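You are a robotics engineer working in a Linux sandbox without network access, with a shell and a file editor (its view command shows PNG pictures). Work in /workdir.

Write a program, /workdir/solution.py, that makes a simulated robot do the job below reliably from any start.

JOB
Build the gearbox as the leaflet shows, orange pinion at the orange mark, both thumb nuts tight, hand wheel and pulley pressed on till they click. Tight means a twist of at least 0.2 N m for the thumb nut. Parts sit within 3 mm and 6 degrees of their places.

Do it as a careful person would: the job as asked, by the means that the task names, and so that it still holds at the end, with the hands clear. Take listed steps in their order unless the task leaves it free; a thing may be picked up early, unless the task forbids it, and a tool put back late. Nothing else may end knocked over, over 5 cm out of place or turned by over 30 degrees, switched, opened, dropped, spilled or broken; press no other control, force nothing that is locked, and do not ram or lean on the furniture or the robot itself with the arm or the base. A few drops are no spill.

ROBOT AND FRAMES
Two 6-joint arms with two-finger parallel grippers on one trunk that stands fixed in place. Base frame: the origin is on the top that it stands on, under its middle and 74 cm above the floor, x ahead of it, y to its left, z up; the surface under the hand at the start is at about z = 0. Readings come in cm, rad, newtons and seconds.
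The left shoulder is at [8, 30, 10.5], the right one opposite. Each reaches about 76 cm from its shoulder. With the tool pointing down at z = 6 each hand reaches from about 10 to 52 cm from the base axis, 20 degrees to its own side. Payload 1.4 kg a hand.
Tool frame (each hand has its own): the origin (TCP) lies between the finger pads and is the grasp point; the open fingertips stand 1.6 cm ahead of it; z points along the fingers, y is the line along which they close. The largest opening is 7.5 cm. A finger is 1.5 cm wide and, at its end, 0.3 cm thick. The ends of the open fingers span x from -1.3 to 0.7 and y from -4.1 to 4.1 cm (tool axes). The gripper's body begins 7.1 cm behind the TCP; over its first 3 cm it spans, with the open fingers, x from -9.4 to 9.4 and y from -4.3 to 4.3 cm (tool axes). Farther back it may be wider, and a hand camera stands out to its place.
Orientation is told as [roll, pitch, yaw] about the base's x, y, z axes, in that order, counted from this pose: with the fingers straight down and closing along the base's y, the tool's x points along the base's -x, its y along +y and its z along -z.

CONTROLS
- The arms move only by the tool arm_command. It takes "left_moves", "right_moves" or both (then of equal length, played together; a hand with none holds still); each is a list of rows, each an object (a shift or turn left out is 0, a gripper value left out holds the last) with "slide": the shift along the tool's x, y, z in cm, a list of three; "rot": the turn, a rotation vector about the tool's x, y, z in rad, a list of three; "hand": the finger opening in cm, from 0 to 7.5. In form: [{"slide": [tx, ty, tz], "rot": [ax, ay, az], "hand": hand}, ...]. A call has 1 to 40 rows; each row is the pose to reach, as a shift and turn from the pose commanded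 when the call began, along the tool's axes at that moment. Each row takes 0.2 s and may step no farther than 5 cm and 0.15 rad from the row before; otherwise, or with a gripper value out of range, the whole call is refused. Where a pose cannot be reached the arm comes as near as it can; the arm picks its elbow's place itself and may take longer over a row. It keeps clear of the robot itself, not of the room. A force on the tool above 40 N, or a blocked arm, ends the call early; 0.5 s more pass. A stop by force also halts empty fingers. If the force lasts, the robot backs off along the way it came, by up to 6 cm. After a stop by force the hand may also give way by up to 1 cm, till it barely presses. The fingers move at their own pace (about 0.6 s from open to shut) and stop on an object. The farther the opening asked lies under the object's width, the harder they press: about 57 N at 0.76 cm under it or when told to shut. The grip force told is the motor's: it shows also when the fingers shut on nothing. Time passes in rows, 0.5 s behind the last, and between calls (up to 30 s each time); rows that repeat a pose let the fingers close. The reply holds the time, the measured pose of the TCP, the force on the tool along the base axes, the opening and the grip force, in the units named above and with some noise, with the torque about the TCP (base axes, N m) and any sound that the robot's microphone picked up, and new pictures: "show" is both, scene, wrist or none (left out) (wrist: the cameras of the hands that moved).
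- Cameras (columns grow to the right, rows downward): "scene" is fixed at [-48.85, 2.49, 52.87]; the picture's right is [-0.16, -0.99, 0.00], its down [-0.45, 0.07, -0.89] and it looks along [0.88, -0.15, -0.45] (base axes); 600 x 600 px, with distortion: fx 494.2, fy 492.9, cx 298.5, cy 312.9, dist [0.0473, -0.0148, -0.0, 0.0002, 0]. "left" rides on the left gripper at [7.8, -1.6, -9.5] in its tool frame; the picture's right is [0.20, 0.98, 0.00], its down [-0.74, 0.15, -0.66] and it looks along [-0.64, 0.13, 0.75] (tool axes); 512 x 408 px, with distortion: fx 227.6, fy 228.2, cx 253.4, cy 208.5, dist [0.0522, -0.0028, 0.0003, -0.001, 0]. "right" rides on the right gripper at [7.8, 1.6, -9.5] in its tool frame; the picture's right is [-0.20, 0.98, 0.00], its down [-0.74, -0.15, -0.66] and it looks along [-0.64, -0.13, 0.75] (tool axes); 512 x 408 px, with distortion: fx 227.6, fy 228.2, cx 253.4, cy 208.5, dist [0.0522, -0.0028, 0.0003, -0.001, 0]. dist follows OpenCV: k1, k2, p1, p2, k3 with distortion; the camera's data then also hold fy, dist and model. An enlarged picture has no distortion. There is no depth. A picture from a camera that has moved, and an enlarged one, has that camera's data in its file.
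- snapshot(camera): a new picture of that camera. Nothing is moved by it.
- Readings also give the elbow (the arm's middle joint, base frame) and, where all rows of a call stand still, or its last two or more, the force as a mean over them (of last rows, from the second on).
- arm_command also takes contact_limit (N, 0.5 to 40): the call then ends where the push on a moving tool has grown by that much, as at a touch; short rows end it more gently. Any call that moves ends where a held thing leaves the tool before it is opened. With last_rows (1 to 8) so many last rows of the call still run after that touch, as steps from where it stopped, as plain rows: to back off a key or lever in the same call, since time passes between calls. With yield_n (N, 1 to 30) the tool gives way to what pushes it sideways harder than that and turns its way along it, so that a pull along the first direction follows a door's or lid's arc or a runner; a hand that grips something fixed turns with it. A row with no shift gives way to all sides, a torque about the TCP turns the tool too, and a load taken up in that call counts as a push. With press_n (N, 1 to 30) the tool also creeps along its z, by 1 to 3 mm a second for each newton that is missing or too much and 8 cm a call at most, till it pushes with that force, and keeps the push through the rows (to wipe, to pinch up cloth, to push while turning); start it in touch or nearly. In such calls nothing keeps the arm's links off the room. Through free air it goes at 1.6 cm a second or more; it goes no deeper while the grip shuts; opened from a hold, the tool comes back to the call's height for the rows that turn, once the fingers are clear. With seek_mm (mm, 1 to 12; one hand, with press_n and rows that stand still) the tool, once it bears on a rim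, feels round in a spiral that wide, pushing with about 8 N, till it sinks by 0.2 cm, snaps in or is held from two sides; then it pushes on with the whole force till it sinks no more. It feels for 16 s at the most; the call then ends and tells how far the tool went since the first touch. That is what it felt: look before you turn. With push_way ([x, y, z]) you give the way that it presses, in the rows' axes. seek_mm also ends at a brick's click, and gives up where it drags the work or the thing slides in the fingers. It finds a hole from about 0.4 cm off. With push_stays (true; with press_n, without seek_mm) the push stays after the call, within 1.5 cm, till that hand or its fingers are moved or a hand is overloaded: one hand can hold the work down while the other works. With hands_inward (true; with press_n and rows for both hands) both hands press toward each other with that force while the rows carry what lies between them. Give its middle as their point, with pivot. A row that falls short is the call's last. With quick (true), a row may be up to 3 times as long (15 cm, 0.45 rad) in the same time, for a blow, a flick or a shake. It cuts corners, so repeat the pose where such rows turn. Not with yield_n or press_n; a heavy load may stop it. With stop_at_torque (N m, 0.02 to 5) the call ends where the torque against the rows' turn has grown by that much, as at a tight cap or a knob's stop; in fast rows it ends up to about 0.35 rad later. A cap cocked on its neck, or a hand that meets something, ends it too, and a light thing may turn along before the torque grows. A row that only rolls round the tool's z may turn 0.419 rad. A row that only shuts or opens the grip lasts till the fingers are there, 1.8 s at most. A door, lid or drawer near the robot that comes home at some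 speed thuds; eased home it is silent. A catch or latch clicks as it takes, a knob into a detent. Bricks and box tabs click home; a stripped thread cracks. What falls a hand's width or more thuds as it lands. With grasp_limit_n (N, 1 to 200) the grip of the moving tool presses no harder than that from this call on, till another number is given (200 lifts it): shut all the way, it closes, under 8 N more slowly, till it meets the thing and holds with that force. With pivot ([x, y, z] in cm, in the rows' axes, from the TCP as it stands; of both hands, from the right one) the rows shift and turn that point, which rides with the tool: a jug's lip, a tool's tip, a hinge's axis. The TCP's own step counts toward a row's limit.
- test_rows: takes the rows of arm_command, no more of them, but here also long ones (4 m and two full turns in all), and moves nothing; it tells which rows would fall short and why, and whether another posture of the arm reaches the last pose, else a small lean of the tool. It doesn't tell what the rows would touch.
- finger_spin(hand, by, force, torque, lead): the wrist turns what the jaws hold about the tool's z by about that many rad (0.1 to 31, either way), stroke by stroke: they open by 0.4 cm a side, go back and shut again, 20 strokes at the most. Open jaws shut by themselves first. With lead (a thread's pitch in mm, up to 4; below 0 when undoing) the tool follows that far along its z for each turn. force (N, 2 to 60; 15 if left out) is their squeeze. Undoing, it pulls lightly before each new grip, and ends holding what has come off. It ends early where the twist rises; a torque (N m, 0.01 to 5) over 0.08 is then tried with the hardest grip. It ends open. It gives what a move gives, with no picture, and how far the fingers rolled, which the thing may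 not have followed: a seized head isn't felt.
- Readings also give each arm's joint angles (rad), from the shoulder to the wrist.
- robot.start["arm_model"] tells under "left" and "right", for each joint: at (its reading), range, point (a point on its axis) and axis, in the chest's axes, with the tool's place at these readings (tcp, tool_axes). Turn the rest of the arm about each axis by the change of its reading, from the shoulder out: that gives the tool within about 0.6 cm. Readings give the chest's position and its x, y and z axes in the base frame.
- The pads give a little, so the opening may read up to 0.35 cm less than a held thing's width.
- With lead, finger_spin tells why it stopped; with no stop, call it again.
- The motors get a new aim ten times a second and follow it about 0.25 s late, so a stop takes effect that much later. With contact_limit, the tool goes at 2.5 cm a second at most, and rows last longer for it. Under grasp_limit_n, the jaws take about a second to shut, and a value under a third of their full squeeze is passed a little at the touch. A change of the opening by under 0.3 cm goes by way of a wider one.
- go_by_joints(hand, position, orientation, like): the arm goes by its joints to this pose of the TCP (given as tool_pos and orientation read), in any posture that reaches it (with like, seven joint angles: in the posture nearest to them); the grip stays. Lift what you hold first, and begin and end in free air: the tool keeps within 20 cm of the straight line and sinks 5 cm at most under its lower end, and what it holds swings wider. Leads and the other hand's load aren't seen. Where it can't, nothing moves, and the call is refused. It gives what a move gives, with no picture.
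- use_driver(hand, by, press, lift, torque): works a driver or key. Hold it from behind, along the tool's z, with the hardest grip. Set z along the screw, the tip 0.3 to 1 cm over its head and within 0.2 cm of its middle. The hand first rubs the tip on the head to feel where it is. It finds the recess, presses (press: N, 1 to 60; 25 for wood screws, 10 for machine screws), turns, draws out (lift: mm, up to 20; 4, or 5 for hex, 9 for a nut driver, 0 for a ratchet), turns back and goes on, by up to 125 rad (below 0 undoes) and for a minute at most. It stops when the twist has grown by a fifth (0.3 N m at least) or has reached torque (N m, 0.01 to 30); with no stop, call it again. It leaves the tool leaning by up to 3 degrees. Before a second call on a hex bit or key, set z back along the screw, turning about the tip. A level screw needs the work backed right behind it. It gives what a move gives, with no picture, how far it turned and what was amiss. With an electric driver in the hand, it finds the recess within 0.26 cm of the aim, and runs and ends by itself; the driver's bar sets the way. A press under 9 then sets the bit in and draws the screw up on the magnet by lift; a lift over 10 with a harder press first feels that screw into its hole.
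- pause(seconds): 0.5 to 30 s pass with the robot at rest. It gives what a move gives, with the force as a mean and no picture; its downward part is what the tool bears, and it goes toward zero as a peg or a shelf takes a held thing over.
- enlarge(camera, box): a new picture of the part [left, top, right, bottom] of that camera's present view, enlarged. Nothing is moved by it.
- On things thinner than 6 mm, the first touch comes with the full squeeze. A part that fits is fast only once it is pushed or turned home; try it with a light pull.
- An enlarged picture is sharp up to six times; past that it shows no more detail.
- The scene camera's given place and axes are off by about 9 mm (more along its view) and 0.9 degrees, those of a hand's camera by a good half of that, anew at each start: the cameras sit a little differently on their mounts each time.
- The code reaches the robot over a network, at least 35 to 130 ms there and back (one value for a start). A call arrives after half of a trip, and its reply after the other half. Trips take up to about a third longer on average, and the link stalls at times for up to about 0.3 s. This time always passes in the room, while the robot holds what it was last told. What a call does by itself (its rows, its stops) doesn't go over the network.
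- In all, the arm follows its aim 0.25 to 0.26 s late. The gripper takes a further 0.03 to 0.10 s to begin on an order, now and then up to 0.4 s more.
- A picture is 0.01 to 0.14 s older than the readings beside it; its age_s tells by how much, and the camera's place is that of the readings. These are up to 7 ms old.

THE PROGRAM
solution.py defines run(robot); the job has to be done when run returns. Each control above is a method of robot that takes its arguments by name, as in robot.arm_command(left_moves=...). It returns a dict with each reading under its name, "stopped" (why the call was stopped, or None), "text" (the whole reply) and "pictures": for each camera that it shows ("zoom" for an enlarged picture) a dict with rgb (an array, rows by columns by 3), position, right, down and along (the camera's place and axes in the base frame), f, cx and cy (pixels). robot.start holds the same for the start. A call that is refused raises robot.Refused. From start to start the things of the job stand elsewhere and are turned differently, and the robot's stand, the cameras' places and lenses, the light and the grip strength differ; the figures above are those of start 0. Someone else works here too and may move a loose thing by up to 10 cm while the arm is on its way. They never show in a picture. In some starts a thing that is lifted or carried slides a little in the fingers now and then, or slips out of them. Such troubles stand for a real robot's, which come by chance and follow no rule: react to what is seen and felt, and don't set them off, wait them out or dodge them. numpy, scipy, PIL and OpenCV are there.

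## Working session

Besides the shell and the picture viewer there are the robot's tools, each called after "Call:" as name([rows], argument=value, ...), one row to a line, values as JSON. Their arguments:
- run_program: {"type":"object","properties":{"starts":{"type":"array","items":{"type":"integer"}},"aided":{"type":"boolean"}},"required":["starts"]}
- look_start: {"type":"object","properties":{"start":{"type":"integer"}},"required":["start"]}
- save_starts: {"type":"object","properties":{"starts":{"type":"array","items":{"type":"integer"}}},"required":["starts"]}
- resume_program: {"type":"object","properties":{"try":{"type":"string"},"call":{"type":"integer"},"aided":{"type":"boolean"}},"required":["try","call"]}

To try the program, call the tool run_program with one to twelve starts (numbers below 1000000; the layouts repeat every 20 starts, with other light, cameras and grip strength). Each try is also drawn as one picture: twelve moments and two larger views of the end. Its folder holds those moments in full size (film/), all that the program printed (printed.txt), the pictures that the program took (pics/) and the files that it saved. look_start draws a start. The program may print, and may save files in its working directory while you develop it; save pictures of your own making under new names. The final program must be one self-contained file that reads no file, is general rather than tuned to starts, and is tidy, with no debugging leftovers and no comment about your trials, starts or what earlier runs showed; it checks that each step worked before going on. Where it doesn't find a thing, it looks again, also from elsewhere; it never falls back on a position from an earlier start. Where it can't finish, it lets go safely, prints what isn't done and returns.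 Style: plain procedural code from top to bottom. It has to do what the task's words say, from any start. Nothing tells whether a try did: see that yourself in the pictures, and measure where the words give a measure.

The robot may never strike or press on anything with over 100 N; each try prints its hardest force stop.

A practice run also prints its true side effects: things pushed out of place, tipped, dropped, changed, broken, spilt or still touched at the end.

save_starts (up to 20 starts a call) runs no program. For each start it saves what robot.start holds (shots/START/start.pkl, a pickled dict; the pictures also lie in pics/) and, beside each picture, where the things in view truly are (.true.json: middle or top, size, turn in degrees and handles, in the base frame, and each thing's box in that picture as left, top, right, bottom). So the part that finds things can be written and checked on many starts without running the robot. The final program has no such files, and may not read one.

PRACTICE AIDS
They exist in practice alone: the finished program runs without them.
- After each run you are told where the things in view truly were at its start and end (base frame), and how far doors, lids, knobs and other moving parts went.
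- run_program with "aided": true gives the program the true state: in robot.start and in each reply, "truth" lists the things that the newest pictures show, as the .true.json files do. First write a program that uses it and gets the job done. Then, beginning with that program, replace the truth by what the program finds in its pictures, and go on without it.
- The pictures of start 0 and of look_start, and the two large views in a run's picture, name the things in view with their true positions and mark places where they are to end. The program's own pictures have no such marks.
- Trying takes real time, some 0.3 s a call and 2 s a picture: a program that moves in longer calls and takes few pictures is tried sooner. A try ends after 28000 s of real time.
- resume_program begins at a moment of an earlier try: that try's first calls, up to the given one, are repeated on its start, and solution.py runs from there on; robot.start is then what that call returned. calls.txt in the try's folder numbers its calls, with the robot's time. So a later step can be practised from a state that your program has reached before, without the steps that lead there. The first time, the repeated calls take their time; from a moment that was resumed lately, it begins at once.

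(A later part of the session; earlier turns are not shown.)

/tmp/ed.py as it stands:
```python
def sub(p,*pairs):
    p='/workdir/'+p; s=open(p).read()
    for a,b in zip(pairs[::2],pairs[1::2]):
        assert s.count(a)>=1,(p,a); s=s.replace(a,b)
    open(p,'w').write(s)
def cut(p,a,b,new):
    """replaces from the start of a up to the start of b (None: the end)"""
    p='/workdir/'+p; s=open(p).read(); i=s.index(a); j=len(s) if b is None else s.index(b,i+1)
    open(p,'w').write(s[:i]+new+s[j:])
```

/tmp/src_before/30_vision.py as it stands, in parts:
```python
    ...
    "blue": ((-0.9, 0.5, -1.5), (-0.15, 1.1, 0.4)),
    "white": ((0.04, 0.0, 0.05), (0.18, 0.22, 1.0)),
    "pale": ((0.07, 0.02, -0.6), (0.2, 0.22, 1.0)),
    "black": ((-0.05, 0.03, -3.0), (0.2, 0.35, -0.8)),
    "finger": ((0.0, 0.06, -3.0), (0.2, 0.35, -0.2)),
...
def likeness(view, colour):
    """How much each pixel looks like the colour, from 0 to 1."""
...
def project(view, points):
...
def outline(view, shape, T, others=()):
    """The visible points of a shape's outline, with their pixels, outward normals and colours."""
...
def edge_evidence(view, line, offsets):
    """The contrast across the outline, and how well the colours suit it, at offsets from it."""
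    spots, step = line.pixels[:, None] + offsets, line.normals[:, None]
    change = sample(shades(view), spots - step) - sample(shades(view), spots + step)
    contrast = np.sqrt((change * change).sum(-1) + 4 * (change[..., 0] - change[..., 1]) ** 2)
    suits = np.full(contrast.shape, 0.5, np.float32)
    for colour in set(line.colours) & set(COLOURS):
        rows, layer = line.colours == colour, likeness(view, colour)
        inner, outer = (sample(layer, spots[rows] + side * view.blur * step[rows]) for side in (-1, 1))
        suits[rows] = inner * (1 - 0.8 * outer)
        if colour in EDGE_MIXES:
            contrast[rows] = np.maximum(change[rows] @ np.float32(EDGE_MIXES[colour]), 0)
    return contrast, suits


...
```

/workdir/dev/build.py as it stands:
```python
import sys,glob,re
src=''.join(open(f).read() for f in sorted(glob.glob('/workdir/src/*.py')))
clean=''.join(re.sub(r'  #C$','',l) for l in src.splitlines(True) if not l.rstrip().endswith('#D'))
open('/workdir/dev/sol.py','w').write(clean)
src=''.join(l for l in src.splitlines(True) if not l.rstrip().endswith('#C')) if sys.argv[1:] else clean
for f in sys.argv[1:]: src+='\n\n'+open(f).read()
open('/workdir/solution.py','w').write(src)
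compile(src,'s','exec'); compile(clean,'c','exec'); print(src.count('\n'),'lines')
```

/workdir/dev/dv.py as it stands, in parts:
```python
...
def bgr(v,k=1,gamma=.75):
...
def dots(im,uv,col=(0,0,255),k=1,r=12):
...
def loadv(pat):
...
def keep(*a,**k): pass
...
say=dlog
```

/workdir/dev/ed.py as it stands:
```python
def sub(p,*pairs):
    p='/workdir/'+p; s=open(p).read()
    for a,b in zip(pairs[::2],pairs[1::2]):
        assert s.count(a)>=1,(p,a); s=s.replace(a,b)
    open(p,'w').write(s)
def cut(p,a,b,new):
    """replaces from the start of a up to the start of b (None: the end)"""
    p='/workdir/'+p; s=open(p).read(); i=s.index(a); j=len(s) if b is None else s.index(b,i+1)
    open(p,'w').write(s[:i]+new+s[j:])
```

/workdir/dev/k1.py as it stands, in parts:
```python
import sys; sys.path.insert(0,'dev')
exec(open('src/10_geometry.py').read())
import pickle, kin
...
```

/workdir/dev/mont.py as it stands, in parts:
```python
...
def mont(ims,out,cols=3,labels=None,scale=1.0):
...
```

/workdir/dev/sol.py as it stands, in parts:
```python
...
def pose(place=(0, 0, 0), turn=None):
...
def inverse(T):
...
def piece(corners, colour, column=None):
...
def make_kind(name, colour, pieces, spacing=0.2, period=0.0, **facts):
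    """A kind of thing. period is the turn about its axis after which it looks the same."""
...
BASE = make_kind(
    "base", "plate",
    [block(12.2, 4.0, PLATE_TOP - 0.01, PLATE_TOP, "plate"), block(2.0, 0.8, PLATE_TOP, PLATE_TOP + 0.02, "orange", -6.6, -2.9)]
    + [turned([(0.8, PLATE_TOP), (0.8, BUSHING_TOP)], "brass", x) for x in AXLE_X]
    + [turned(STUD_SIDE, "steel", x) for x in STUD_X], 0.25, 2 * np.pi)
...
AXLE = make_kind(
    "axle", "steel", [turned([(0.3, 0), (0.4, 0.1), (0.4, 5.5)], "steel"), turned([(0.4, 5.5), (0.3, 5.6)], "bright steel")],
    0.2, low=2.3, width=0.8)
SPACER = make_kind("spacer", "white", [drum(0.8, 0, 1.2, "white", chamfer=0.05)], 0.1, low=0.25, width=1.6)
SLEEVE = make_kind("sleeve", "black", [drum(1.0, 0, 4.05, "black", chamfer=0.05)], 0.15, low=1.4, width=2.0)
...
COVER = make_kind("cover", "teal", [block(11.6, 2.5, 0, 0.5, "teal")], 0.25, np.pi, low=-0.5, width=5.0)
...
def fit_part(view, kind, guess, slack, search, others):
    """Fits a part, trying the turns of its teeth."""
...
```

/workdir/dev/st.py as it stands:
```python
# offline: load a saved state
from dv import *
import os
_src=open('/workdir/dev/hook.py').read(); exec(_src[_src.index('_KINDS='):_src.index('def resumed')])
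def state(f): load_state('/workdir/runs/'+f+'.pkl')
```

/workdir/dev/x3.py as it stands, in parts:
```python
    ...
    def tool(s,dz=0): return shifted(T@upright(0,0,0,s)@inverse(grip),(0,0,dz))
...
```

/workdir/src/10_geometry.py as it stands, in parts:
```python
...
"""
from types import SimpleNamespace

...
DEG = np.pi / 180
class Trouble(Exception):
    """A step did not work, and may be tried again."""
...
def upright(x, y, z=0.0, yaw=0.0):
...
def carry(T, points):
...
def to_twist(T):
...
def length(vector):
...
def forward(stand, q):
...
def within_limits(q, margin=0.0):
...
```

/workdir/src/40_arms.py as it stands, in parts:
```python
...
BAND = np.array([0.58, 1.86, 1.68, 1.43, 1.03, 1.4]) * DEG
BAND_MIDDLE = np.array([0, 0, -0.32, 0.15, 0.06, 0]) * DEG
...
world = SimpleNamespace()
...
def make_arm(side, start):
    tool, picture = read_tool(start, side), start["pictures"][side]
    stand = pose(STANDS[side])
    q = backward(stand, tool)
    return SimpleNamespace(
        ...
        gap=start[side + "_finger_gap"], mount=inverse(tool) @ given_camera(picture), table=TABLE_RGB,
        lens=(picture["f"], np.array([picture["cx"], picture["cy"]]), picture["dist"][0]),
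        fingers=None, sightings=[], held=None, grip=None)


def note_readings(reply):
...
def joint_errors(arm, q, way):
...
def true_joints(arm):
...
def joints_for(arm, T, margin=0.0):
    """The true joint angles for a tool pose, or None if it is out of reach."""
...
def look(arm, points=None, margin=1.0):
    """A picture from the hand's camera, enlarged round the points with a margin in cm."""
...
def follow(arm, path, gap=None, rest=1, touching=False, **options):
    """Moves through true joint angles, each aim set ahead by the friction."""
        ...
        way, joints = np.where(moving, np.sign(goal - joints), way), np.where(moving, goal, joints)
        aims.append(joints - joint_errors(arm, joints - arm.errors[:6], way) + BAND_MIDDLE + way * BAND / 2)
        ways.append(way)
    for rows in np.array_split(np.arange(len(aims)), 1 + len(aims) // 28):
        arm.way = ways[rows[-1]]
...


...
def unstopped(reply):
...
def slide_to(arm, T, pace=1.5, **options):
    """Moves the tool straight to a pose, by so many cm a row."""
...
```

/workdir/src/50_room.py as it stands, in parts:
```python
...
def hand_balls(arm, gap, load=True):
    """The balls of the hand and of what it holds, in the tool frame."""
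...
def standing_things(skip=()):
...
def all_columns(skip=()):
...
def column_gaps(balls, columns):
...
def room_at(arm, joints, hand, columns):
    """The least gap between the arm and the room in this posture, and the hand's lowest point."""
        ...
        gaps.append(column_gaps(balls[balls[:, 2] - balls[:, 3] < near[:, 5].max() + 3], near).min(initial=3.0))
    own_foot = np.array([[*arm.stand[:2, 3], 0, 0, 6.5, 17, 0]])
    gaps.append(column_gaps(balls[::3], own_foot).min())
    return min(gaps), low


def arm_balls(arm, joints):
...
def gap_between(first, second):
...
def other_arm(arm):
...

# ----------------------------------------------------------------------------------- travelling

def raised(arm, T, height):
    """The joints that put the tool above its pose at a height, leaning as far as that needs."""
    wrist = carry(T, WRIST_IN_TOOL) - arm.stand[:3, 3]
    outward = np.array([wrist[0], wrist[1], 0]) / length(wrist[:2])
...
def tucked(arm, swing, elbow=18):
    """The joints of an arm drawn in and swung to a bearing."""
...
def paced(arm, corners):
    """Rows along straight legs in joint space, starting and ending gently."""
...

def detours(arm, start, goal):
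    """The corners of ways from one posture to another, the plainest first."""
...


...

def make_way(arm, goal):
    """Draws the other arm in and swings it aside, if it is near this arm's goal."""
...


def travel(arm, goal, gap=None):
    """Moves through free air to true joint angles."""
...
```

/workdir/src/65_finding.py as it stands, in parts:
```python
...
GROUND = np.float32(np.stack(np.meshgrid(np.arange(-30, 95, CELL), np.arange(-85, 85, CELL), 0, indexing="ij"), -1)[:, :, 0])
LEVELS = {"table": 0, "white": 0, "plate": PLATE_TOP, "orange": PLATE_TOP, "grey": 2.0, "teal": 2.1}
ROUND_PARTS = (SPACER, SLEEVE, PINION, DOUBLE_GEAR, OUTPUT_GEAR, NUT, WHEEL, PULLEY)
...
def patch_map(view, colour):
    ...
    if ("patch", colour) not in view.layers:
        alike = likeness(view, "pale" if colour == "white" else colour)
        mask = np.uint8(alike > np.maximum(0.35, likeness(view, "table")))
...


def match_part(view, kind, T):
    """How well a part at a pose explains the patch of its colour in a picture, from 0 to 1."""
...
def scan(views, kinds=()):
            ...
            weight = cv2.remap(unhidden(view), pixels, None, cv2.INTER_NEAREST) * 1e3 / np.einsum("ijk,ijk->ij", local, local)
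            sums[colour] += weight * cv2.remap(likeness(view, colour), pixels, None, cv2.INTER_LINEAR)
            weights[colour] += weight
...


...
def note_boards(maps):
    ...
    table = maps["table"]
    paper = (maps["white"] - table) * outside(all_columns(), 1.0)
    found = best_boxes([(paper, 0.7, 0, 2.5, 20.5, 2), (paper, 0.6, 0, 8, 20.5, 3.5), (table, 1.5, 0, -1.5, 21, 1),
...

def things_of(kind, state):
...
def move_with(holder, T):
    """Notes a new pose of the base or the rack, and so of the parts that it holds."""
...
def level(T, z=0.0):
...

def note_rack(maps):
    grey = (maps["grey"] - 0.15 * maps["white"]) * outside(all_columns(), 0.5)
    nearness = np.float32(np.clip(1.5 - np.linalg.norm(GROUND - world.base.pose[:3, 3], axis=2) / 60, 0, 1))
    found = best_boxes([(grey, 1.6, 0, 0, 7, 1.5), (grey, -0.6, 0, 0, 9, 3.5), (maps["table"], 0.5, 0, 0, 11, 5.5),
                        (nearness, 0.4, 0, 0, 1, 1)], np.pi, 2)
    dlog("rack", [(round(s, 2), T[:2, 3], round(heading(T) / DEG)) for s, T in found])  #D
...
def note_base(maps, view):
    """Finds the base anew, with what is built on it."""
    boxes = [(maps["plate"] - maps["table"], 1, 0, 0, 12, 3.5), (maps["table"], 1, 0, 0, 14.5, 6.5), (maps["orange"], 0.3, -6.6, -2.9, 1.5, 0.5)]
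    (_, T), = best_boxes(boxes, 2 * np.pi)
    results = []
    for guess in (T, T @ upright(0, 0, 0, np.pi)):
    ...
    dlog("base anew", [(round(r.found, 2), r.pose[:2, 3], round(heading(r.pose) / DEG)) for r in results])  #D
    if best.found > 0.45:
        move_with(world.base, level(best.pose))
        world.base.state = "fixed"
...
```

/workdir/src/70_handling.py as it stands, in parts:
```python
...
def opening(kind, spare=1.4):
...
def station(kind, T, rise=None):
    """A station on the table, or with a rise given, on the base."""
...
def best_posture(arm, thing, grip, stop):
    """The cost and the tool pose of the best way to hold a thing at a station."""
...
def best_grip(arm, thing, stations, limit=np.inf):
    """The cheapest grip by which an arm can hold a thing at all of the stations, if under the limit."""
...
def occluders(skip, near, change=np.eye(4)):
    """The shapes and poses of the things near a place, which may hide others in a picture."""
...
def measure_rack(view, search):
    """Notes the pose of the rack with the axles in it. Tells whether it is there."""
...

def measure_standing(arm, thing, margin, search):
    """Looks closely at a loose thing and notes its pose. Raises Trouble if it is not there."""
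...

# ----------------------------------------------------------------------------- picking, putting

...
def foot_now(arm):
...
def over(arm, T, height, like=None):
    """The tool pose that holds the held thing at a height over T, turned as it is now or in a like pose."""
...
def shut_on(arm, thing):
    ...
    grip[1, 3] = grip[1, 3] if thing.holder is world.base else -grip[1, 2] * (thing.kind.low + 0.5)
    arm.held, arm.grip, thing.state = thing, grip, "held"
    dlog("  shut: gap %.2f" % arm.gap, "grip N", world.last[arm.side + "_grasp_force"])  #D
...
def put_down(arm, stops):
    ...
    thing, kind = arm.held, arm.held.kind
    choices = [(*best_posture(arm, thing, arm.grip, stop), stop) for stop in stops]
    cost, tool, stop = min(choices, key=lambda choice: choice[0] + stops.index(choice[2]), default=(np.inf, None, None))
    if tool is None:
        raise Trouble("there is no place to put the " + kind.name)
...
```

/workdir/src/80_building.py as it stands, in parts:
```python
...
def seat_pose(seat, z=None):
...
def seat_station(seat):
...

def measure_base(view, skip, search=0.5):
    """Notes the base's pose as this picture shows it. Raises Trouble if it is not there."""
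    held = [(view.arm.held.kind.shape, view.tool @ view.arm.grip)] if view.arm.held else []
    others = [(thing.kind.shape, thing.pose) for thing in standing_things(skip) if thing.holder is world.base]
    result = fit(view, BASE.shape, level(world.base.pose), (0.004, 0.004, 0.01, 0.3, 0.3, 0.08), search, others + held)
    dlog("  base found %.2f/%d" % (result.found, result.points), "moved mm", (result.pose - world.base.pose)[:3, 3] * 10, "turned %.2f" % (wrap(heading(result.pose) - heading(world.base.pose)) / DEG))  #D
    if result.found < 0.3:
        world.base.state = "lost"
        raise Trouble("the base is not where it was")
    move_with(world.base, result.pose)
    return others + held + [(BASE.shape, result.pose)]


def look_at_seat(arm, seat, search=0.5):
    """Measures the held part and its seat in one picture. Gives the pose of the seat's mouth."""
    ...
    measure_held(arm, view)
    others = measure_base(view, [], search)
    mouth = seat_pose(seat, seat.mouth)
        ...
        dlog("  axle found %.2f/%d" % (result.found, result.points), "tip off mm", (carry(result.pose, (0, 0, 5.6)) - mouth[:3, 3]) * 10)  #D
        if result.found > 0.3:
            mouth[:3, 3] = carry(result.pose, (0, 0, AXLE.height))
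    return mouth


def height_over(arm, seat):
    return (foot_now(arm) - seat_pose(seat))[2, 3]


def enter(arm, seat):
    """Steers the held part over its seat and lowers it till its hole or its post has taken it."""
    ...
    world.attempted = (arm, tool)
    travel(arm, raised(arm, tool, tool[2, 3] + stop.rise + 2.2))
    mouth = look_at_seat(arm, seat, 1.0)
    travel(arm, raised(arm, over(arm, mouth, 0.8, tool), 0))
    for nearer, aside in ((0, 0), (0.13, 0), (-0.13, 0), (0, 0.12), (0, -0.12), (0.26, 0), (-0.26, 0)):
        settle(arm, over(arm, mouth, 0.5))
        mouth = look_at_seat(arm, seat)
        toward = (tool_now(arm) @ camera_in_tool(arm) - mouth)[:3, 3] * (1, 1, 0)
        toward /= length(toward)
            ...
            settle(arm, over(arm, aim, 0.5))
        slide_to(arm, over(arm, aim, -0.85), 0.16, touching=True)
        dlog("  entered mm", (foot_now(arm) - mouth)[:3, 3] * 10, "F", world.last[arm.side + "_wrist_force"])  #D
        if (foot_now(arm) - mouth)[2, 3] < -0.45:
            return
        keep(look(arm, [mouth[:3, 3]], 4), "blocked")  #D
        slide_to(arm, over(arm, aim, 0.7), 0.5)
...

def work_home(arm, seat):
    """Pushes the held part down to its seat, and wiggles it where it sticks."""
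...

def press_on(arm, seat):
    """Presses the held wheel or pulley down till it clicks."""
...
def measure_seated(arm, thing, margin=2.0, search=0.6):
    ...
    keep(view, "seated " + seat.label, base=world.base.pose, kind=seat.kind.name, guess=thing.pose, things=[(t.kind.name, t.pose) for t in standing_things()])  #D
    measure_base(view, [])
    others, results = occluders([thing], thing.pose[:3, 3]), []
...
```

```bash
cd /workdir; cp -r src /tmp/src_019; python3 - <<'E'
exec(open('/workdir/dev/ed.py').read())
sub('/workdir/src/30_vision.py','''    "white": ((0.04, 0.0, 0.05), (0.18, 0.22, 1.0)),
    "pale": ((0.07, 0.02, -0.6), (0.2, 0.22, 1.0)),
''','''    "paper": ((0.04, 0.0, 0.05), (0.18, 0.22, 1.0)),
    "white": ((0.07, 0.02, -0.7), (0.2, 0.22, 1.0)),
''','suits[rows] = inner * (1 - 0.8 * outer)','suits[rows] = inner * (1 - (0.5 if colour == "white" else 0.8) * outer)')
sub('/workdir/src/65_finding.py','"table": 0, "white": 0,','"table": 0, "paper": 0,','likeness(view, "pale" if colour == "white" else colour)','likeness(view, colour)','(maps["white"] - table)','(maps["paper"] - table)','0.15 * maps["white"]','0.15 * maps["paper"]')
E
cat > dev/t1.py <<'E'
from dv import *
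def bore(r,z): return piece([(r*np.cos(a),r*np.sin(a),z+d) for a in np.arange(24)*np.pi/12 for d in (0,.004)],'bore')
alt=[SPACER]+[make_kind('spacer','white',SPACER.shape.pieces+[bore(r,1.2)],0.1,low=.25,width=1.6) for r in (0.53,)]
for v in loadv('019*/v/*stand_spacer'):
    print(v.file[18:30],end=' ')
    for k in alt:
        r=fit_part(v,k,v.guess,(0.004,0.004,0.05,1,1,0.12),.8,[]); print('| %.2f'%r.found,(r.pose-v.guess)[:3,3].round(2)*10,end=' ')
    print()
ims=[]
for v in loadv('019*/v/*stand_spacer')[:4]:
    r=fit_part(v,alt[0],v.guess,(0.004,0.004,0.05,1,1,0.12),.8,[]); im=bgr(v,2); dots(im,outline(v,alt[1].shape,r.pose).pixels,k=2); c=(project(v,r.pose[:3,3]+(0,0,.6))*2).astype(int); ims.append(cv2.getRectSubPix(im,(420,420),(float(c[0]),float(c[1]))))
mont(ims,'/tmp/a.png',4,['']*4,1)
E
cd dev; python3 t1.py
```

```text
start60/v/00 | 1.00 [-1.1 -1.   1.1] | 0.85 [-1.3 -1.5  2.2] 
start60/v/00 | 0.98 [-0.1 -0.3  0.6] | 0.71 [-0.3 -0.8  1.5] 
start60/v/00 | 0.86 [-1.7 -4.   1.6] | 0.79 [-2.2 -4.4  3. ] 
start60/v/00 | 0.76 [-1.4  0.7  1.6] | 0.62 [-1.8  0.3  2.4] 
start60/v/00 | 0.78 [-0.2 -3.2  1.4] | 0.78 [-0.8 -3.4  2.9] 
start60/v/00 | 0.58 [-0.5  0.1  0.6] | 0.49 [-0.9 -0.2  1.5] 
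start60/v/00 | 0.60 [-1.7  1.   0.7] | 0.49 [-2.1  1.4  1.5] 
start60/v/00 | 0.19 [ 4.7 -5.7  0.5] | 0.16 [ 4.7 -5.7  0.4] 
start60/v/01 | 0.70 [-4.2 -2.4  2. ] | 0.74 [-3.7 -2.9  3.3] 
start60/v/01 | 0.45 [0.5 0.6 1.6] | 0.54 [1.  0.  2.8] 
start62/v/00 | 0.99 [-1.  -0.2  0.4] | 0.76 [-1.3 -0.6  1.2] 
start62/v/00 | 0.98 [ 0.1 -0.3  0.4] | 0.71 [-0.2 -0.8  1.1] 
start62/v/00 | 0.99 [0.3 2.  1.4] | 0.79 [-0.   1.4  2.4] 
start62/v/00 | 0.86 [-1.8 -0.8  0.2] | 0.61 [-2.1 -1.3  0.9] 
start62/v/00 | 0.85 [-2.7  1.6  0.5] | 0.70 [-2.3  1.3  1.4] 
start62/v/00 | 0.20 [-5.8  4.3  0.6] | 0.12 [1.2 0.1 2.1] 
start62/v/00 | 0.61 [0.6 1.3 1.5] | 0.55 [1.5 1.3 2. ] 
start62/v/00 | 0.31 [ 0.6 -0.4  0.1] | 0.37 [ 1.3 -0.4  0.4] 
start62/v/01 | 0.78 [-2.6  1.4  0.5] | 0.65 [-2.2  1.2  1.4] 
start62/v/01 | 0.19 [0.3 0.5 1. ] | 0.14 [1.  0.1 2.2] 
start62/v/01 | 0.99 [-0.7 -0.9  1.1] | 0.77 [-1.1 -1.6  2.1] 
start62/v/01 | 0.84 [0.1 0.7 1. ] | 0.66 [-0.3  0.   1.8] Traceback (most recent call last):
  File "<stdin>", line 2, in <module>
  File "<string>", line 2, in sub
FileNotFoundError: [Errno 2] No such file or directory: '/workdir//workdir/src/30_vision.py'
```

View /tmp/a.png

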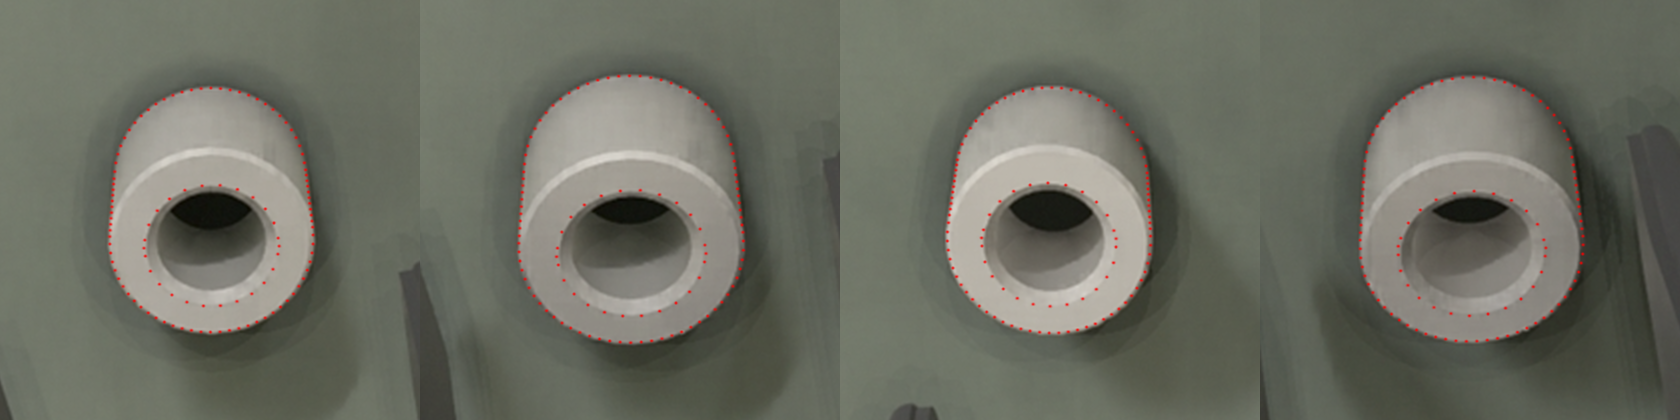

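```bash
cd /workdir; cat dev/ed.py; python3 - <<'E'
exec(open('/workdir/dev/ed.py').read())
sub('src/30_vision.py','''    "white": ((0.04, 0.0, 0.05), (0.18, 0.22, 1.0)),
    "pale": ((0.07, 0.02, -0.6), (0.2, 0.22, 1.0)),
''','''    "paper": ((0.04, 0.0, 0.05), (0.18, 0.22, 1.0)),
    "white": ((0.07, 0.02, -0.7), (0.2, 0.22, 1.0)),
''','suits[rows] = inner * (1 - 0.8 * outer)','suits[rows] = inner * (1 - (0.5 if colour == "white" else 0.8) * outer)')
sub('src/65_finding.py','"table": 0, "white": 0,','"table": 0, "paper": 0,','likeness(view, "pale" if colour == "white" else colour)','likeness(view, colour)','(maps["white"] - table)','(maps["paper"] - table)','0.15 * maps["white"]','0.15 * maps["paper"]')
E
cat > dev/t1.py <<'E'
from dv import *
def bore(r,z): return piece([(r*np.cos(a),r*np.sin(a),z+d) for a in np.arange(24)*np.pi/12 for d in (0,.004)],'bore')
alt=[SPACER]+[make_kind('spacer','white',SPACER.shape.pieces+[bore(r,z)],0.1,low=.25,width=1.6) for r,z in ((0.5,1.2),)]
for v in loadv('019*/v/*stand_spacer'):
    print(v.file[18:30],end=' ')
    for k in alt:
        g=level(v.guess)
        r=fit_part(v,k,g,(0.004,0.004,0.05,1,1,0.12),.8,[]); print('| %.2f'%r.found,(r.pose-g)[:3,3].round(2)*10,end=' ')
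    print()
np.set_printoptions(precision=1)
last=None
for v in loadv('019*/v/*seat_*'):
    if v.kind not in('spacer','axle'): continue
    key=(v.file[18:26],v.tag)
    if key!=last: anchor=v.grip; n=0
    last=key; n+=1
    if n>3: continue
    print(v.file[23:32],v.kind,end=' ')
    for k in (alt if v.kind=='spacer' else [AXLE]):
        g=v.tool@anchor
        for slack,search in (((1e-3,1e-3,1e-3,.015,.015,.01),0),((0.006, 0.012, 0.01, 0.12, 0.06, 0.05), 0.25),((0.006,0.03,0.01,.4,.06,.4),.9)):
            r=fit_part(v,k,g,slack,search,[]); print('| %.2f'%r.found,((inverse(v.tool)@r.pose)-anchor)[:3,3]*10 if search else '',end=' ')
    print()
E
cd dev; python3 t1.py
```

```text
def sub(p,*pairs):
    p='/workdir/'+p; s=open(p).read()
    for a,b in zip(pairs[::2],pairs[1::2]):
        assert s.count(a)>=1,(p,a); s=s.replace(a,b)
    open(p,'w').write(s)
def cut(p,a,b,new):
    """replaces from the start of a up to the start of b (None: the end)"""
    p='/workdir/'+p; s=open(p).read(); i=s.index(a); j=len(s) if b is None else s.index(b,i+1)
    open(p,'w').write(s[:i]+new+s[j:])
start60/v/00 | 1.00 [-1.1 -1.   1.1] | 0.82 [-0.9 -0.7  0.5] 
start60/v/00 | 0.98 [ 0.  -0.1  1.3] | 0.85 [ 0.1 -0.1  1.2] 
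start60/v/00 | 0.95 [-1.6 -4.   1.6] | 0.80 [-1.5 -3.9  1.3] 
start60/v/00 | 0.88 [-1.1  0.9  2.5] | 0.77 [-1.1  0.9  2.6] 
start60/v/00 | 1.00 [-0.3 -3.2  1.5] | 0.83 [-0.1 -3.1  1.1] 
start60/v/00 | 1.00 [-0.3  0.2  1.5] | 0.81 [-0.1  0.3  1.1] 
start60/v/00 | 0.92 [-2.5  2.   2.3] | 0.86 [-2.7  2.4  3. ] 
start60/v/00 | 0.85 [-0.8  1.5  2.2] | 0.80 [-1.3  2.   3.2] 
start60/v/01 | 0.91 [-4.3 -2.3  1.8] | 0.82 [-4.  -2.5  2.4] 
start60/v/01 | 0.64 [0.1 1.1 2.5] | 0.66 [0.5 0.7 3.6] 
start62/v/00 | 1.00 [-1.  -0.2  0.4] | 0.96 [-0.8  0.2 -0.4] 
start62/v/00 | 0.99 [ 0.1 -0.3  0.6] | 0.96 [0.3 0.1 0. ] 
start62/v/00 | 0.99 [0.3 2.  1.4] | 0.96 [0.4 2.1 1.2] 
start62/v/00 | 1.00 [-1.7 -0.6  1.3] | 0.96 [-1.5 -0.3  0.9] 
start62/v/00 | 0.97 [-2.7  1.6  0.5] | 0.89 [-2.6  1.5  0.8] 
start62/v/00 | 0.94 [0.3 0.7 1.1] | 0.84 [0.5 0.5 1.5] 
start62/v/00 | 1.00 [0.8 1.3 1.6] | 0.98 [0.2 1.3 1.2] 
start62/v/00 | 0.93 [ 0.2 -0.4  1.4] | 0.88 [-0.1 -0.3  1.2] 
start62/v/01 | 0.97 [-2.7  1.4  0.4] | 0.88 [-2.5  1.4  0.7] 
start62/v/01 | 1.00 [0.3 0.6 1.6] | 0.86 [0.4 0.5 1.6] 
start62/v/01 | 0.99 [-0.7 -1.   1.2] | 0.97 [-0.4 -0.5  0.5] 
start62/v/01 | 1.00 [0.2 0.9 2. ] | 0.91 [0.4 1.3 1.6] 
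60/v/0030 axle | 0.64  | 0.57 [ 0.  -0.  -0.2] | 0.55 [ 1.   0.1 -1.3] 
60/v/0031 axle | 0.91  | 0.85 [-0.7 -0.1  0. ] | 0.83 [-1.  -0.2  0.6] 
60/v/0035 axle | 0.57  | 0.54 [-0.1  0.  -0.1] | 0.55 [ 0.1  0.  -0.4] 
60/v/0036 axle | 0.89  | 0.86 [-0.2 -0.  -0.1] | 0.83 [ 0.   0.  -0.5] 
60/v/0040 axle | 0.52  | 0.52 [-0.8  0.3 -0.3] | 0.44 [-15.4   2.    0.7] 
60/v/0041 axle | 0.81  | 0.81 [-1.1  0.  -0.3] | 0.83 [-0.6  0.1 -1.1] 
60/v/0045 axle | 0.68  | 0.71 [-0.6 -0.  -0.2] | 0.71 [-0.   0.1 -1.4] 
60/v/0046 axle | 0.78  | 0.85 [-0.5 -0.   0.2] | 0.88 [-1.2 -0.1  1.6] 
60/v/0050 spacer | 0.95  | 0.97 [ 0.1  0.1 -0.1] | 0.97 [ 0.5  0.2 -0.6] | 0.92  | 0.92 [-0.   0.1  0. ] | 0.94 [-0.4  0.1  0.5] 
60/v/0051 spacer | 0.95  | 0.95 [ 0.1  0.1 -0.1] | 0.95 [ 0.3  0.1 -0.7] | 0.90  | 0.90 [-0.1  0.1  0.1] | 0.87 [-0.3  0.   0.5] 
60/v/0055 spacer | 0.93  | 0.93 [0.3 0.1 0. ] | 0.93 [ 0.2  0.1 -0. ] | 0.88  | 0.91 [0.1 0.1 0.3] | 0.92 [-0.2  0.1  0.8] 
60/v/0056 spacer | 0.88  | 0.88 [0.2 0.2 0. ] | 0.93 [0.2 0.1 0. ] | 0.82  | 0.87 [-0.1  0.1  0.5] | 0.78 [-0.6  0.   1.3] 
60/v/0060 spacer | 0.88  | 0.90 [-0.1 -0.  -0.2] | 0.92 [ 0.6  0.1 -1.5] | 0.82  | 0.88 [-0.1  0.  -0.1] | 0.88 [-0.1 -0.   0.1] 
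60/v/0061 spacer | 0.85  | 0.93 [-0.1  0.  -0.2] | 0.92 [ 0.5  0.1 -1.3] | 0.74  | 0.72 [-0.2 -0.   0.1] | 0.70 [-0.6 -0.1  0.7] 
60/v/0103 spacer | 0.88  | 0.90 [ 0.4  0.2 -0.1] | 0.90 [ 0.7  0.2 -0.5] | 0.85  | 0.85 [0.2 0.1 0.2] | 0.85 [0.  0.1 0.5] 
60/v/0104 spacer | 0.95  | 0.95 [ 0.4  0.2 -0.1] | 0.95 [ 0.7  0.2 -0.7] | 0.84  | 0.82 [0.2 0.1 0.1] | 0.85 [0.2 0.1 0.2] 
61/v/0031 axle | 0.32  | 0.45 [-1.4 -0.3 -0.2] | 0.43 [-0.7 -0.5 -1.5] 
61/v/0032 axle | 0.48  | 0.74 [-1.3 -0.1 -0.2] | 0.69 [-0.9 -0.2 -0.8] 
61/v/0036 axle | 0.34  | 0.30 [ 1.2  0.1 -0.1] | 0.48 [ 3.  -0.7  4.1] 
61/v/0037 axle | 0.69  | 0.66 [-0.1 -0.   0.2] | 0.68 [-0.2  0.   0.4] 
61/v/0041 axle | 0.62  | 0.76 [-0.6  0.   0.1] | 0.76 [-0.9  0.1  0.7] 
61/v/0042 axle | 0.76  | 0.76 [-0.4 -0.1  0. ] | 0.61 [ 3.8 -0.9  2.1] 
61/v/0044 axle | 0.49  | 0.62 [-0.6 -0.   0.2] | 0.59 [ 3.7 -1.   3. ] 
62/v/0031 axle | 0.57  | 0.54 [ 0.3 -0.  -0.2] | 0.64 [2.9 0.7 2.9] 
62/v/0032 axle | 0.62  | 0.80 [-0.8 -0.1  0.1] | 0.77 [-1.1 -0.1  0.7] 
62/v/0036 axle | 0.54  | 0.74 [-0.3  0.1  0.3] | 0.46 [6.9 1.4 0.1] 
62/v/0037 axle | 0.65  | 0.70 [-0.1 -0.   0.1] | 0.44 [6. 1. 1.] 
62/v/0041 axle | 0.35  | 0.53 [-0.8  0.4 -0.2] | 0.62 [4.6 1.4 0. ] 
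62/v/0042 axle | 0.78  | 0.80 [-1.   0.2 -0.1] | 0.76 [-0.8  0.2 -0.4] 
62/v/0046 axle | 0.14  | 0.48 [-1.1  0.2 -0.4] | 0.46 [ 0.5  0.6 -3.3] 
62/v/0047 axle | 0.38  | 0.65 [1.2 0.4 0.3] | 0.57 [0.7 0.3 1.4] 
62/v/0051 spacer | 0.87  | 0.89 [-0.3  0.3 -0.1] | 0.89 [-0.3  0.3 -0.1] | 0.91  | 0.89 [-0.4  0.3  0. ] | 0.88 [-0.6  0.2  0.5] 
62/v/0052 spacer | 0.95  | 0.95 [-0.4  0.2 -0.1] | 0.95 [-0.3  0.2 -0.3] | 0.88  | 0.91 [-0.5  0.2  0.1] | 0.91 [-0.8  0.1  0.6] 
62/v/0056 spacer | 0.87  | 0.87 [-1.2  0.1 -0.1] | 0.84 [-1.   0.2 -0.6] | 0.86  | 0.89 [-1.1  0.1 -0.1] | 0.89 [-1.1  0.2 -0.2] 
62/v/0057 spacer | 0.95  | 0.95 [-1.1  0.2 -0.2] | 0.95 [-0.8  0.3 -0.7] | 0.91  | 0.91 [-1.1  0.2 -0.1] | 0.91 [-1.1  0.2 -0.1] 
62/v/0059 spacer | 0.95  | 0.92 [-1.1  0.2 -0.2] | 0.95 [-0.8  0.3 -0.7] | 0.91  | 0.91 [-1.1  0.2 -0.2] | 0.91 [-1.1  0.2 -0.2] 
62/v/0069 spacer | 1.00  | 1.00 [-0.1  0.2 -0.2] | 1.00 [ 0.6  0.  -1.2] | 0.98  | 0.97 [-0.6  0.3  0.4] | 0.98 [-0.8  0.3  0.8] 
62/v/0070 spacer | 0.97  | 0.97 [-0.2  0.2 -0.2] | 1.00 [ 0.6  0.1 -1.3] | 0.94  | 0.94 [-0.6  0.3  0.4] | 0.94 [-0.8  0.4  0.7] 
62/v/0130 spacer | 1.00  | 1.00 [0.5 0.3 0.1] | 1.00 [0.2 0.2 0.6] | 0.96  | 0.95 [0.4 0.3 0.2] | 0.95 [0.1 0.2 0.8] 
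62/v/0131 spacer | 0.94  | 0.94 [0.5 0.3 0.1] | 0.98 [0.1 0.3 0.6] | 0.89  | 0.89 [0.3 0.3 0.3] | 0.91 [-0.1  0.2  1.1] 
```

```bash
cd /workdir; python3 - <<'E'
exec(open('/workdir/dev/ed.py').read())
# ---- rows
sub('src/40_arms.py','''        aims.append(joints - joint_errors(arm, joints - arm.errors[:6], way) + BAND_MIDDLE + way * BAND / 2)
        ways.append(way)
''','''        last = aims[-1] if aims else arm.aim
        aim = joints - joint_errors(arm, joints - arm.errors[:6], way) + BAND_MIDDLE + way * BAND / 2
        step = to_twist(inverse(forward(arm.nominal, last)) @ forward(arm.nominal, aim))
        count = 1 + int(max(length(step[:3]) / 0.14, length(step[3:]) / 4.6))
        aims += list(np.linspace(last, aim, count + 1)[1:])
        ways += [way] * count
''','fingers=None, sightings=[], held=None, grip=None)','fingers=None, sightings=[], held=None, grip=None, first_grip=None)')
# ---- routes
sub('src/50_room.py','''    own_foot = np.array([[*arm.stand[:2, 3], 0, 0, 6.5, 17, 0]])
    gaps.append(column_gaps(balls[::3], own_foot).min())
''','''    feet = np.array([[*each.stand[:2, 3], 0, 0, 6.5, 17, 0] for each in world.arms])
    gaps.append(column_gaps(balls[::3], feet).min())
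''')
cut('src/50_room.py','def detours(','def make_way(','''def line_between(a, b):
    return np.linspace(a, b, 2 + int(length((b - a) * JOINT_LEVERS) / 1.5))[1:]


def grow(tree, target, clear):
    """Lengthens the branch that ends nearest to a posture as far toward it as is clear."""
    branch = tree[np.linalg.norm((np.array([branch[-1] for branch in tree]) - target) * JOINT_LEVERS, axis=1).argmin()]
    steps = list(takewhile(clear, line_between(branch[-1], target)))
    tree += [branch + [joints] for joints in steps[::-4]]
    return branch + steps[-1:]


def explore(arm, ends, lifted, clear):
    """The corners of a clear way between two postures, from random trees that grow out of both, or None."""
    trees, swings = [[[joints]] for joints in ends], [joints[0] for joints in ends]
    for tree, joints in zip(trees, lifted):
        grow(tree, joints, clear)
    for count in range(400):
        target = world.dice.uniform((min(swings) - 0.3, -0.7, -0.7, -0.8, -0.3, -1.9), (max(swings) + 0.3, 0.7, 0.9, 0.35, 0.3, 1.9))
        target[3] -= target[1] + target[2]
        if within_limits(target - arm.errors[:6], 0.03):
            own = grow(trees[count % 2], target, clear)
            other = grow(trees[1 - count % 2], own[-1], clear)
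            if np.allclose(own[-1], other[-1]):
                corners = (own + other[-2::-1])[::-1 if count % 2 else 1]
                for k in range(len(corners) - 2, 0, -1):
                    if all(map(clear, line_between(corners[k - 1], corners[k + 1]))):
                        del corners[k]
                return corners
    return None


def route(arm, goal, gap):
    """The rows of a way to the goal that keeps clear, or None."""
    start, hand, columns = true_joints(arm), hand_balls(arm, max(gap, arm.gap)), all_columns()
    other = arm_balls(other_arm(arm), true_joints(other_arm(arm)))
    ends = [forward(arm.stand, joints) for joints in (start, goal)]
    rooms = [room_at(arm, joints, hand, columns) for joints in (start, goal)]
    apart = min(2.5, gap_between(arm_balls(arm, start), other), max(-1.0, gap_between(arm_balls(arm, goal), other))) - 0.5

    def clear(joints):
        room, low = room_at(arm, joints, hand, columns)
        distances = [length((forward(arm.stand, joints) - T)[:2, 3]) for T in ends]
        wanted = min(1.2, *(room_there - 0.3 + 0.25 * d for (room_there, _), d in zip(rooms, distances)))
        floor = min(7.5, *(low_there - 0.5 + 0.6 * max(0, d - 3) for (_, low_there), d in zip(rooms, distances)))
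        return room >= wanted and low >= floor and gap_between(arm_balls(arm, joints), other) >= apart

    inner = [tucked(arm, joints[0]) for joints in (start, goal)]
    lifts = [[raised(arm, T, height) for T in ends] for height in (13, 17, 10.5)]
    lifts = [[own if lifted is None else lifted for own, lifted in zip((start, goal), pair)] for pair in lifts]
    for vias in [[]] + [[up, *middle, down] for up, down in lifts for middle in ([], inner[:1], inner[1:], inner)]:
        path = paced(arm, [start, *vias, goal])
        if all(clear(joints) for first in range(3) for joints in path[first::3]):
            return path
    corners = explore(arm, (start, goal), lifts[0], clear)
    dlog("  explored", corners and np.array(corners) / DEG)  #D
    return corners and paced(arm, corners)


''')
sub('src/50_room.py','''# ----------------------------------------------------------------------------------- travelling
''','''# ----------------------------------------------------------------------------------- travelling

JOINT_LEVERS = np.array([35, 35, 30, 25, 20, 12])

''')
sub('src/10_geometry.py','from types import','from itertools import takewhile\nfrom types import')
# ---- measuring
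cut('src/70_handling.py','def measure_standing(','# ----------------------------------------------------------------------------- picking','''def sees_standing(arm, thing, margin, search):
    """Looks closely at a loose thing and notes its pose. Tells whether it is there."""
    kind, racked = thing.kind, thing.holder is world.rack
    view = look(arm, carry(thing.pose, kind.hull), margin + 2.5 * racked)
    keep(view, "stand " + kind.name, guess=thing.pose, kind=kind.name, things=[(t.kind.name, t.pose) for t in standing_things()])  #D
    if racked and not measure_rack(view, search * 1.6):
        return False
    slack, search = ((0.012, 0.012, 0, 0.12, 0.12, 0.03), 0.25) if racked else ((0.004, 0.004, 0.05, 1, 1, 0.12), search)
    result = fit_part(view, kind, thing.pose, slack, search, occluders([thing], thing.pose[:3, 3]))
    match = match_part(view, kind, result.pose) if kind in ROUND_PARTS else 1.0
    dlog("  stand", kind.name, "found %.2f/%d match %.2f" % (result.found, result.points, match), "moved mm", (result.pose - thing.pose)[:3, 3] * 10, "z %.2f" % result.pose[2, 3])  #D
    if result.found > 0.25 and match > 0.35:
        thing.pose = result.pose
        return True
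    return racked


def measure_standing(arm, thing, margin, search):
    """Notes the pose of a loose thing, from a second picture if need be. Raises Trouble if it is not there."""
    if sees_standing(arm, thing, margin, search):
        return
    note_readings(world.robot.pause(seconds=0.5))
    if sees_standing(arm, thing, margin + 1, search + 0.6):
        return
    world.mistakes.append((thing.kind, thing.pose[:3, 3]))
    for other in world.things:
        if other is thing or thing.holder is world.rack and (other is world.rack or other.holder is world.rack):
            other.state = "lost"
    raise Trouble("the " + thing.kind.name + " is not where it was")


def measure_held(arm, view):
    """Notes how the held thing sits in the fingers. A large slide is believed only if it shows clearly."""
    kind, guess = arm.held.kind, view.tool @ arm.first_grip
    near = fit_part(view, kind, guess, (0.006, 0.012, 0.01, 0.12, 0.06, 0.05), 0.25, [])
    far = fit_part(view, kind, guess, (0.01, 0.08, 0.02, 0.4, 0.08, 0.4), 0.9, [])
    dlog("  held", kind.name, "found %.2f/%d wide %.2f" % (near.found, near.points, far.found), "moved mm", (inverse(view.tool) @ near.pose - arm.first_grip)[:3, 3] * 10, "wide", (inverse(view.tool) @ far.pose - arm.first_grip)[:3, 3] * 10, to_twist(inverse(guess) @ far.pose)[:2] / DEG, "gap", arm.gap)  #D
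    if far.found > max(near.found + 0.2, 0.7 if kind is AXLE else 0.45):
        say("slid", kind.name, (inverse(view.tool) @ far.pose - arm.first_grip)[:3, 3] * 10, to_twist(inverse(guess) @ far.pose)[:2] / DEG)  #D
        arm.grip = arm.first_grip = inverse(view.tool) @ far.pose
    elif near.found > 0.45:
        arm.grip = inverse(view.tool) @ near.pose


''')
sub('src/70_handling.py','arm.held, arm.grip, thing.state = thing, grip, "held"','arm.held, arm.grip, arm.first_grip, thing.state = thing, grip, grip, "held"',
'''    choices = [(*best_posture(arm, thing, arm.grip, stop), stop) for stop in stops]
    cost, tool, stop = min(choices, key=lambda choice: choice[0] + stops.index(choice[2]), default=(np.inf, None, None))
''','''    choices = [(*best_posture(arm, thing, arm.grip, stop), stop, rank) for rank, stop in enumerate(stops)]
    cost, tool, stop, _ = min(choices, key=lambda choice: choice[0] + choice[3], default=(np.inf, None, None, 0))
''')
# ---- building
sub('src/80_building.py','''    if result.found < 0.3:
        world.base.state = "lost"
        raise Trouble("the base is not where it was")
    move_with(world.base, result.pose)
    return others + held + [(BASE.shape, result.pose)]
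''','''    if result.found > 0.3:
        move_with(world.base, result.pose)
    elif result.points > 60:
        world.base.state = "lost"
        raise Trouble("the base is not where it was")
    return others + held + [(BASE.shape, world.base.pose)]
''','def measure_base(view, skip, search=0.5)','def measure_base(view, search=0.5)','standing_things(skip) if thing.holder is world.base]\n    result','standing_things() if thing.holder is world.base]\n    result',
'measure_base(view, [], search)','measure_base(view, search)','measure_base(view, [])','measure_base(view)',
'''    travel(arm, raised(arm, tool, tool[2, 3] + stop.rise + 2.2))
    mouth = look_at_seat(arm, seat, 1.0)
''','''    lookout = tool
    if seat.kind is COVER:
        lookout = min((tool @ pose((0, y, 0)) for y in (-6, 6)), key=lambda T: abs(length((T - arm.stand)[:2, 3]) - 30))
    travel(arm, raised(arm, lookout, tool[2, 3] + stop.rise + 2.2))
    mouth = look_at_seat(arm, seat, 1.0)
''','''        mouth = look_at_seat(arm, seat)
        toward''','''        mouth = mouth if seat.kind is COVER and not nearer + aside else look_at_seat(arm, seat)
        toward''','''        slide_to(arm, over(arm, aim, -0.85), 0.16, touching=True)
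        dlog("  entered mm", (foot_now(arm) - mouth)[:3, 3] * 10, "F", world.last[arm.side + "_wrist_force"])  #D
        if (foot_now(arm) - mouth)[2, 3] < -0.45:
            return
''','''        if all(sinks(arm, aim, depth) for depth in ((0.85, 1.4) if seat.kind is AXLE else (0.85,))):
            return
''','def enter(arm, seat):','''def sinks(arm, mouth, depth):
    """Lowers the held part gently to a depth below the mouth. Tells whether it has gone there."""
    slide_to(arm, over(arm, mouth, -depth), 0.16, touching=True)
    dlog("  entered mm", (foot_now(arm) - mouth)[:3, 3] * 10, "F", world.last[arm.side + "_wrist_force"])  #D
    return (foot_now(arm) - mouth)[2, 3] < 0.4 - depth


def enter(arm, seat):''')
sub('src/80_building.py','''        mouth = mouth if seat.kind is COVER and not nearer + aside else look_at_seat(arm, seat)
''','''        mouth = look_at_seat(arm, seat)
''','''    others = measure_base(view, search)
''','''    others = measure_base(view, search) if seat.kind is not COVER or search > 0.5 else []
''')
cut('src/80_building.py','def work_home(','def press_on(','''def push_down(arm, seat):
    """Lowers the held part by stages till it sticks or sits. Gives its height over the seat."""
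    goal = np.inf
    while goal > -0.35 and height_over(arm, seat) < goal + 0.5:
        goal = max(-0.35, min(goal, height_over(arm, seat)) - 1.4)
        slide_to(arm, over(arm, seat_pose(seat), goal), 0.3, touching=True)
    dlog("  home mm", (foot_now(arm) - seat_pose(seat))[:3, 3] * 10, "F", world.last[arm.side + "_wrist_force"])  #D
    return height_over(arm, seat)


def work_home(arm, seat):
    """Pushes the held part down to its seat, and wiggles it where it sticks."""
    height = push_down(arm, seat)
    for size in (1.0, 1.3, 1.6):
        if height < 0.22:
            return
        middle = over(arm, seat_pose(seat), height - 0.45) @ arm.grip
        twist = 0.0 if seat.kind is COVER else 0.14
        poses = [middle @ upright(0.12 * size * np.cos(a), 0.12 * size * np.sin(a), 0, twist * size * np.sin(a / 2))
                 for a in np.linspace(0, 4 * np.pi, 21)]
        path = [joints_for(arm, T @ inverse(arm.grip), -0.05) for T in poses + [middle]]
        if all(joints is not None for joints in path):
            unstopped(follow(arm, path, touching=True))
        height = push_down(arm, seat)


''')
sub('src/65_finding.py','''    boxes = [(maps["plate"] - maps["table"], 1, 0, 0, 12, 3.5), (maps["table"], 1, 0, 0, 14.5, 6.5), (maps["orange"], 0.3, -6.6, -2.9, 1.5, 0.5)]
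''','''    boxes = [(maps["plate"] - maps["table"], 1, 0, 0, 12, 3.5), (maps["table"], 1, 0, 0, 14.5, 6.5),
             (maps["orange"], 0.3, -6.6, -2.9, 1.5, 0.5), (nearness(world.base.pose, 12), 1, 0, 0, 1, 1)]
''','    if best.found > 0.45:\n        move_with(world.base','    if best.found > 0.45 and best.points > 60:\n        move_with(world.base',
'''    nearness = np.float32(np.clip(1.5 - np.linalg.norm(GROUND - world.base.pose[:3, 3], axis=2) / 60, 0, 1))
''','','(nearness, 0.4, 0, 0, 1, 1)','(nearness(world.base.pose, 30), 0.4, 0, 0, 1, 1)','def note_rack(maps):','''def nearness(T, reach):
    """A map that is 1 within reach of a place and fades beyond."""
    return np.float32(np.clip(1.5 - np.linalg.norm(GROUND - T[:3, 3], axis=2) / (2 * reach), 0, 1))


def note_rack(maps):''')
E
cat > dev/t2.py <<'E'
from st import *
def dlog(*a): print(*a)
import dv; dv.dlog=dlog
for f,kind,near in (('019_start62/state464',SLEEVE,(-1.27,14.7)),('019_start60/state82',AXLE,(15.4,13.8))):
    state(f)
    seat=next(s for s in world.seats if not s.done)
    thing=min(things_of(kind,'loose'),key=lambda t:length(t.pose[:2,3]-near))
    for arm in world.arms:
        plan=best_grip(arm,thing,[station(kind,thing.pose)]+([seat_station(seat)] if kind is AXLE else []))
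        if plan.tool is not None and (arm.side=='left')==(kind is SLEEVE):
          for k in range(3):
            t=time.time(); p=route(arm,raised(arm,plan.tool,plan.tool[2,3]+4),opening(kind)); print(None if p is None else len(p),time.time()-t)
E
cd dev; python3 t2.py
```

```text
  explored None
None 0.7838490009307861
  explored [[  15.568  -22.866   18.446   -6.116   -0.582    2.431]
 [ -62.198  -21.325   23.938  -14.601   -1.667  -34.664]
 [-120.229  -34.998   20.323   -3.199  -10.802  -19.367]
 [-127.738  -15.206   28.718   -7.752    6.945  -12.996]
 [-125.455  -12.933   37.772  -25.263    0.383   24.543]]
38 0.885016918182373
  explored None
None 0.8276333808898926
24 0.028265714645385742
24 0.02828383445739746
24 0.027493000030517578
```

```bash
cd /workdir; python3 - <<'E'
exec(open('/workdir/dev/ed.py').read())
sub('src/50_room.py','''    for count in range(400):
        target = world.dice.uniform((min(swings) - 0.3, -0.7, -0.7, -0.8, -0.3, -1.9), (max(swings) + 0.3, 0.7, 0.9, 0.35, 0.3, 1.9))
        target[3] -= target[1] + target[2]
''','''    for count in range(1200):
        shoulder, elbow, pitch, roll = world.dice.triangular((-0.9, -0.7, -0.8, -0.4), (-0.6, 0.4, 0, 0), (0.8, 0.9, 0.4, 0.4))
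        swing, spin = world.dice.uniform((min(swings) - 0.3, -1.9), (max(swings) + 0.3, 1.9))
        target = np.array([swing, shoulder, elbow, pitch - shoulder - elbow, roll, spin])
''')
E
cd dev; sed -i 's/range(3)/range(6)/' t2.py; python3 t2.py | grep -v "^ \[\|explored"; cd ..; python3 dev/build.py dev/hook.py
```

```text
37 0.9053676128387451
53 0.6034700870513916
33 0.4741184711456299
52 0.499558687210083
68 0.9524435997009277
45 0.7322382926940918
24 0.03439021110534668
24 0.03148078918457031
24 0.03277277946472168
24 0.031915903091430664
24 0.0339052677154541
24 0.03192901611328125
2088 lines
```

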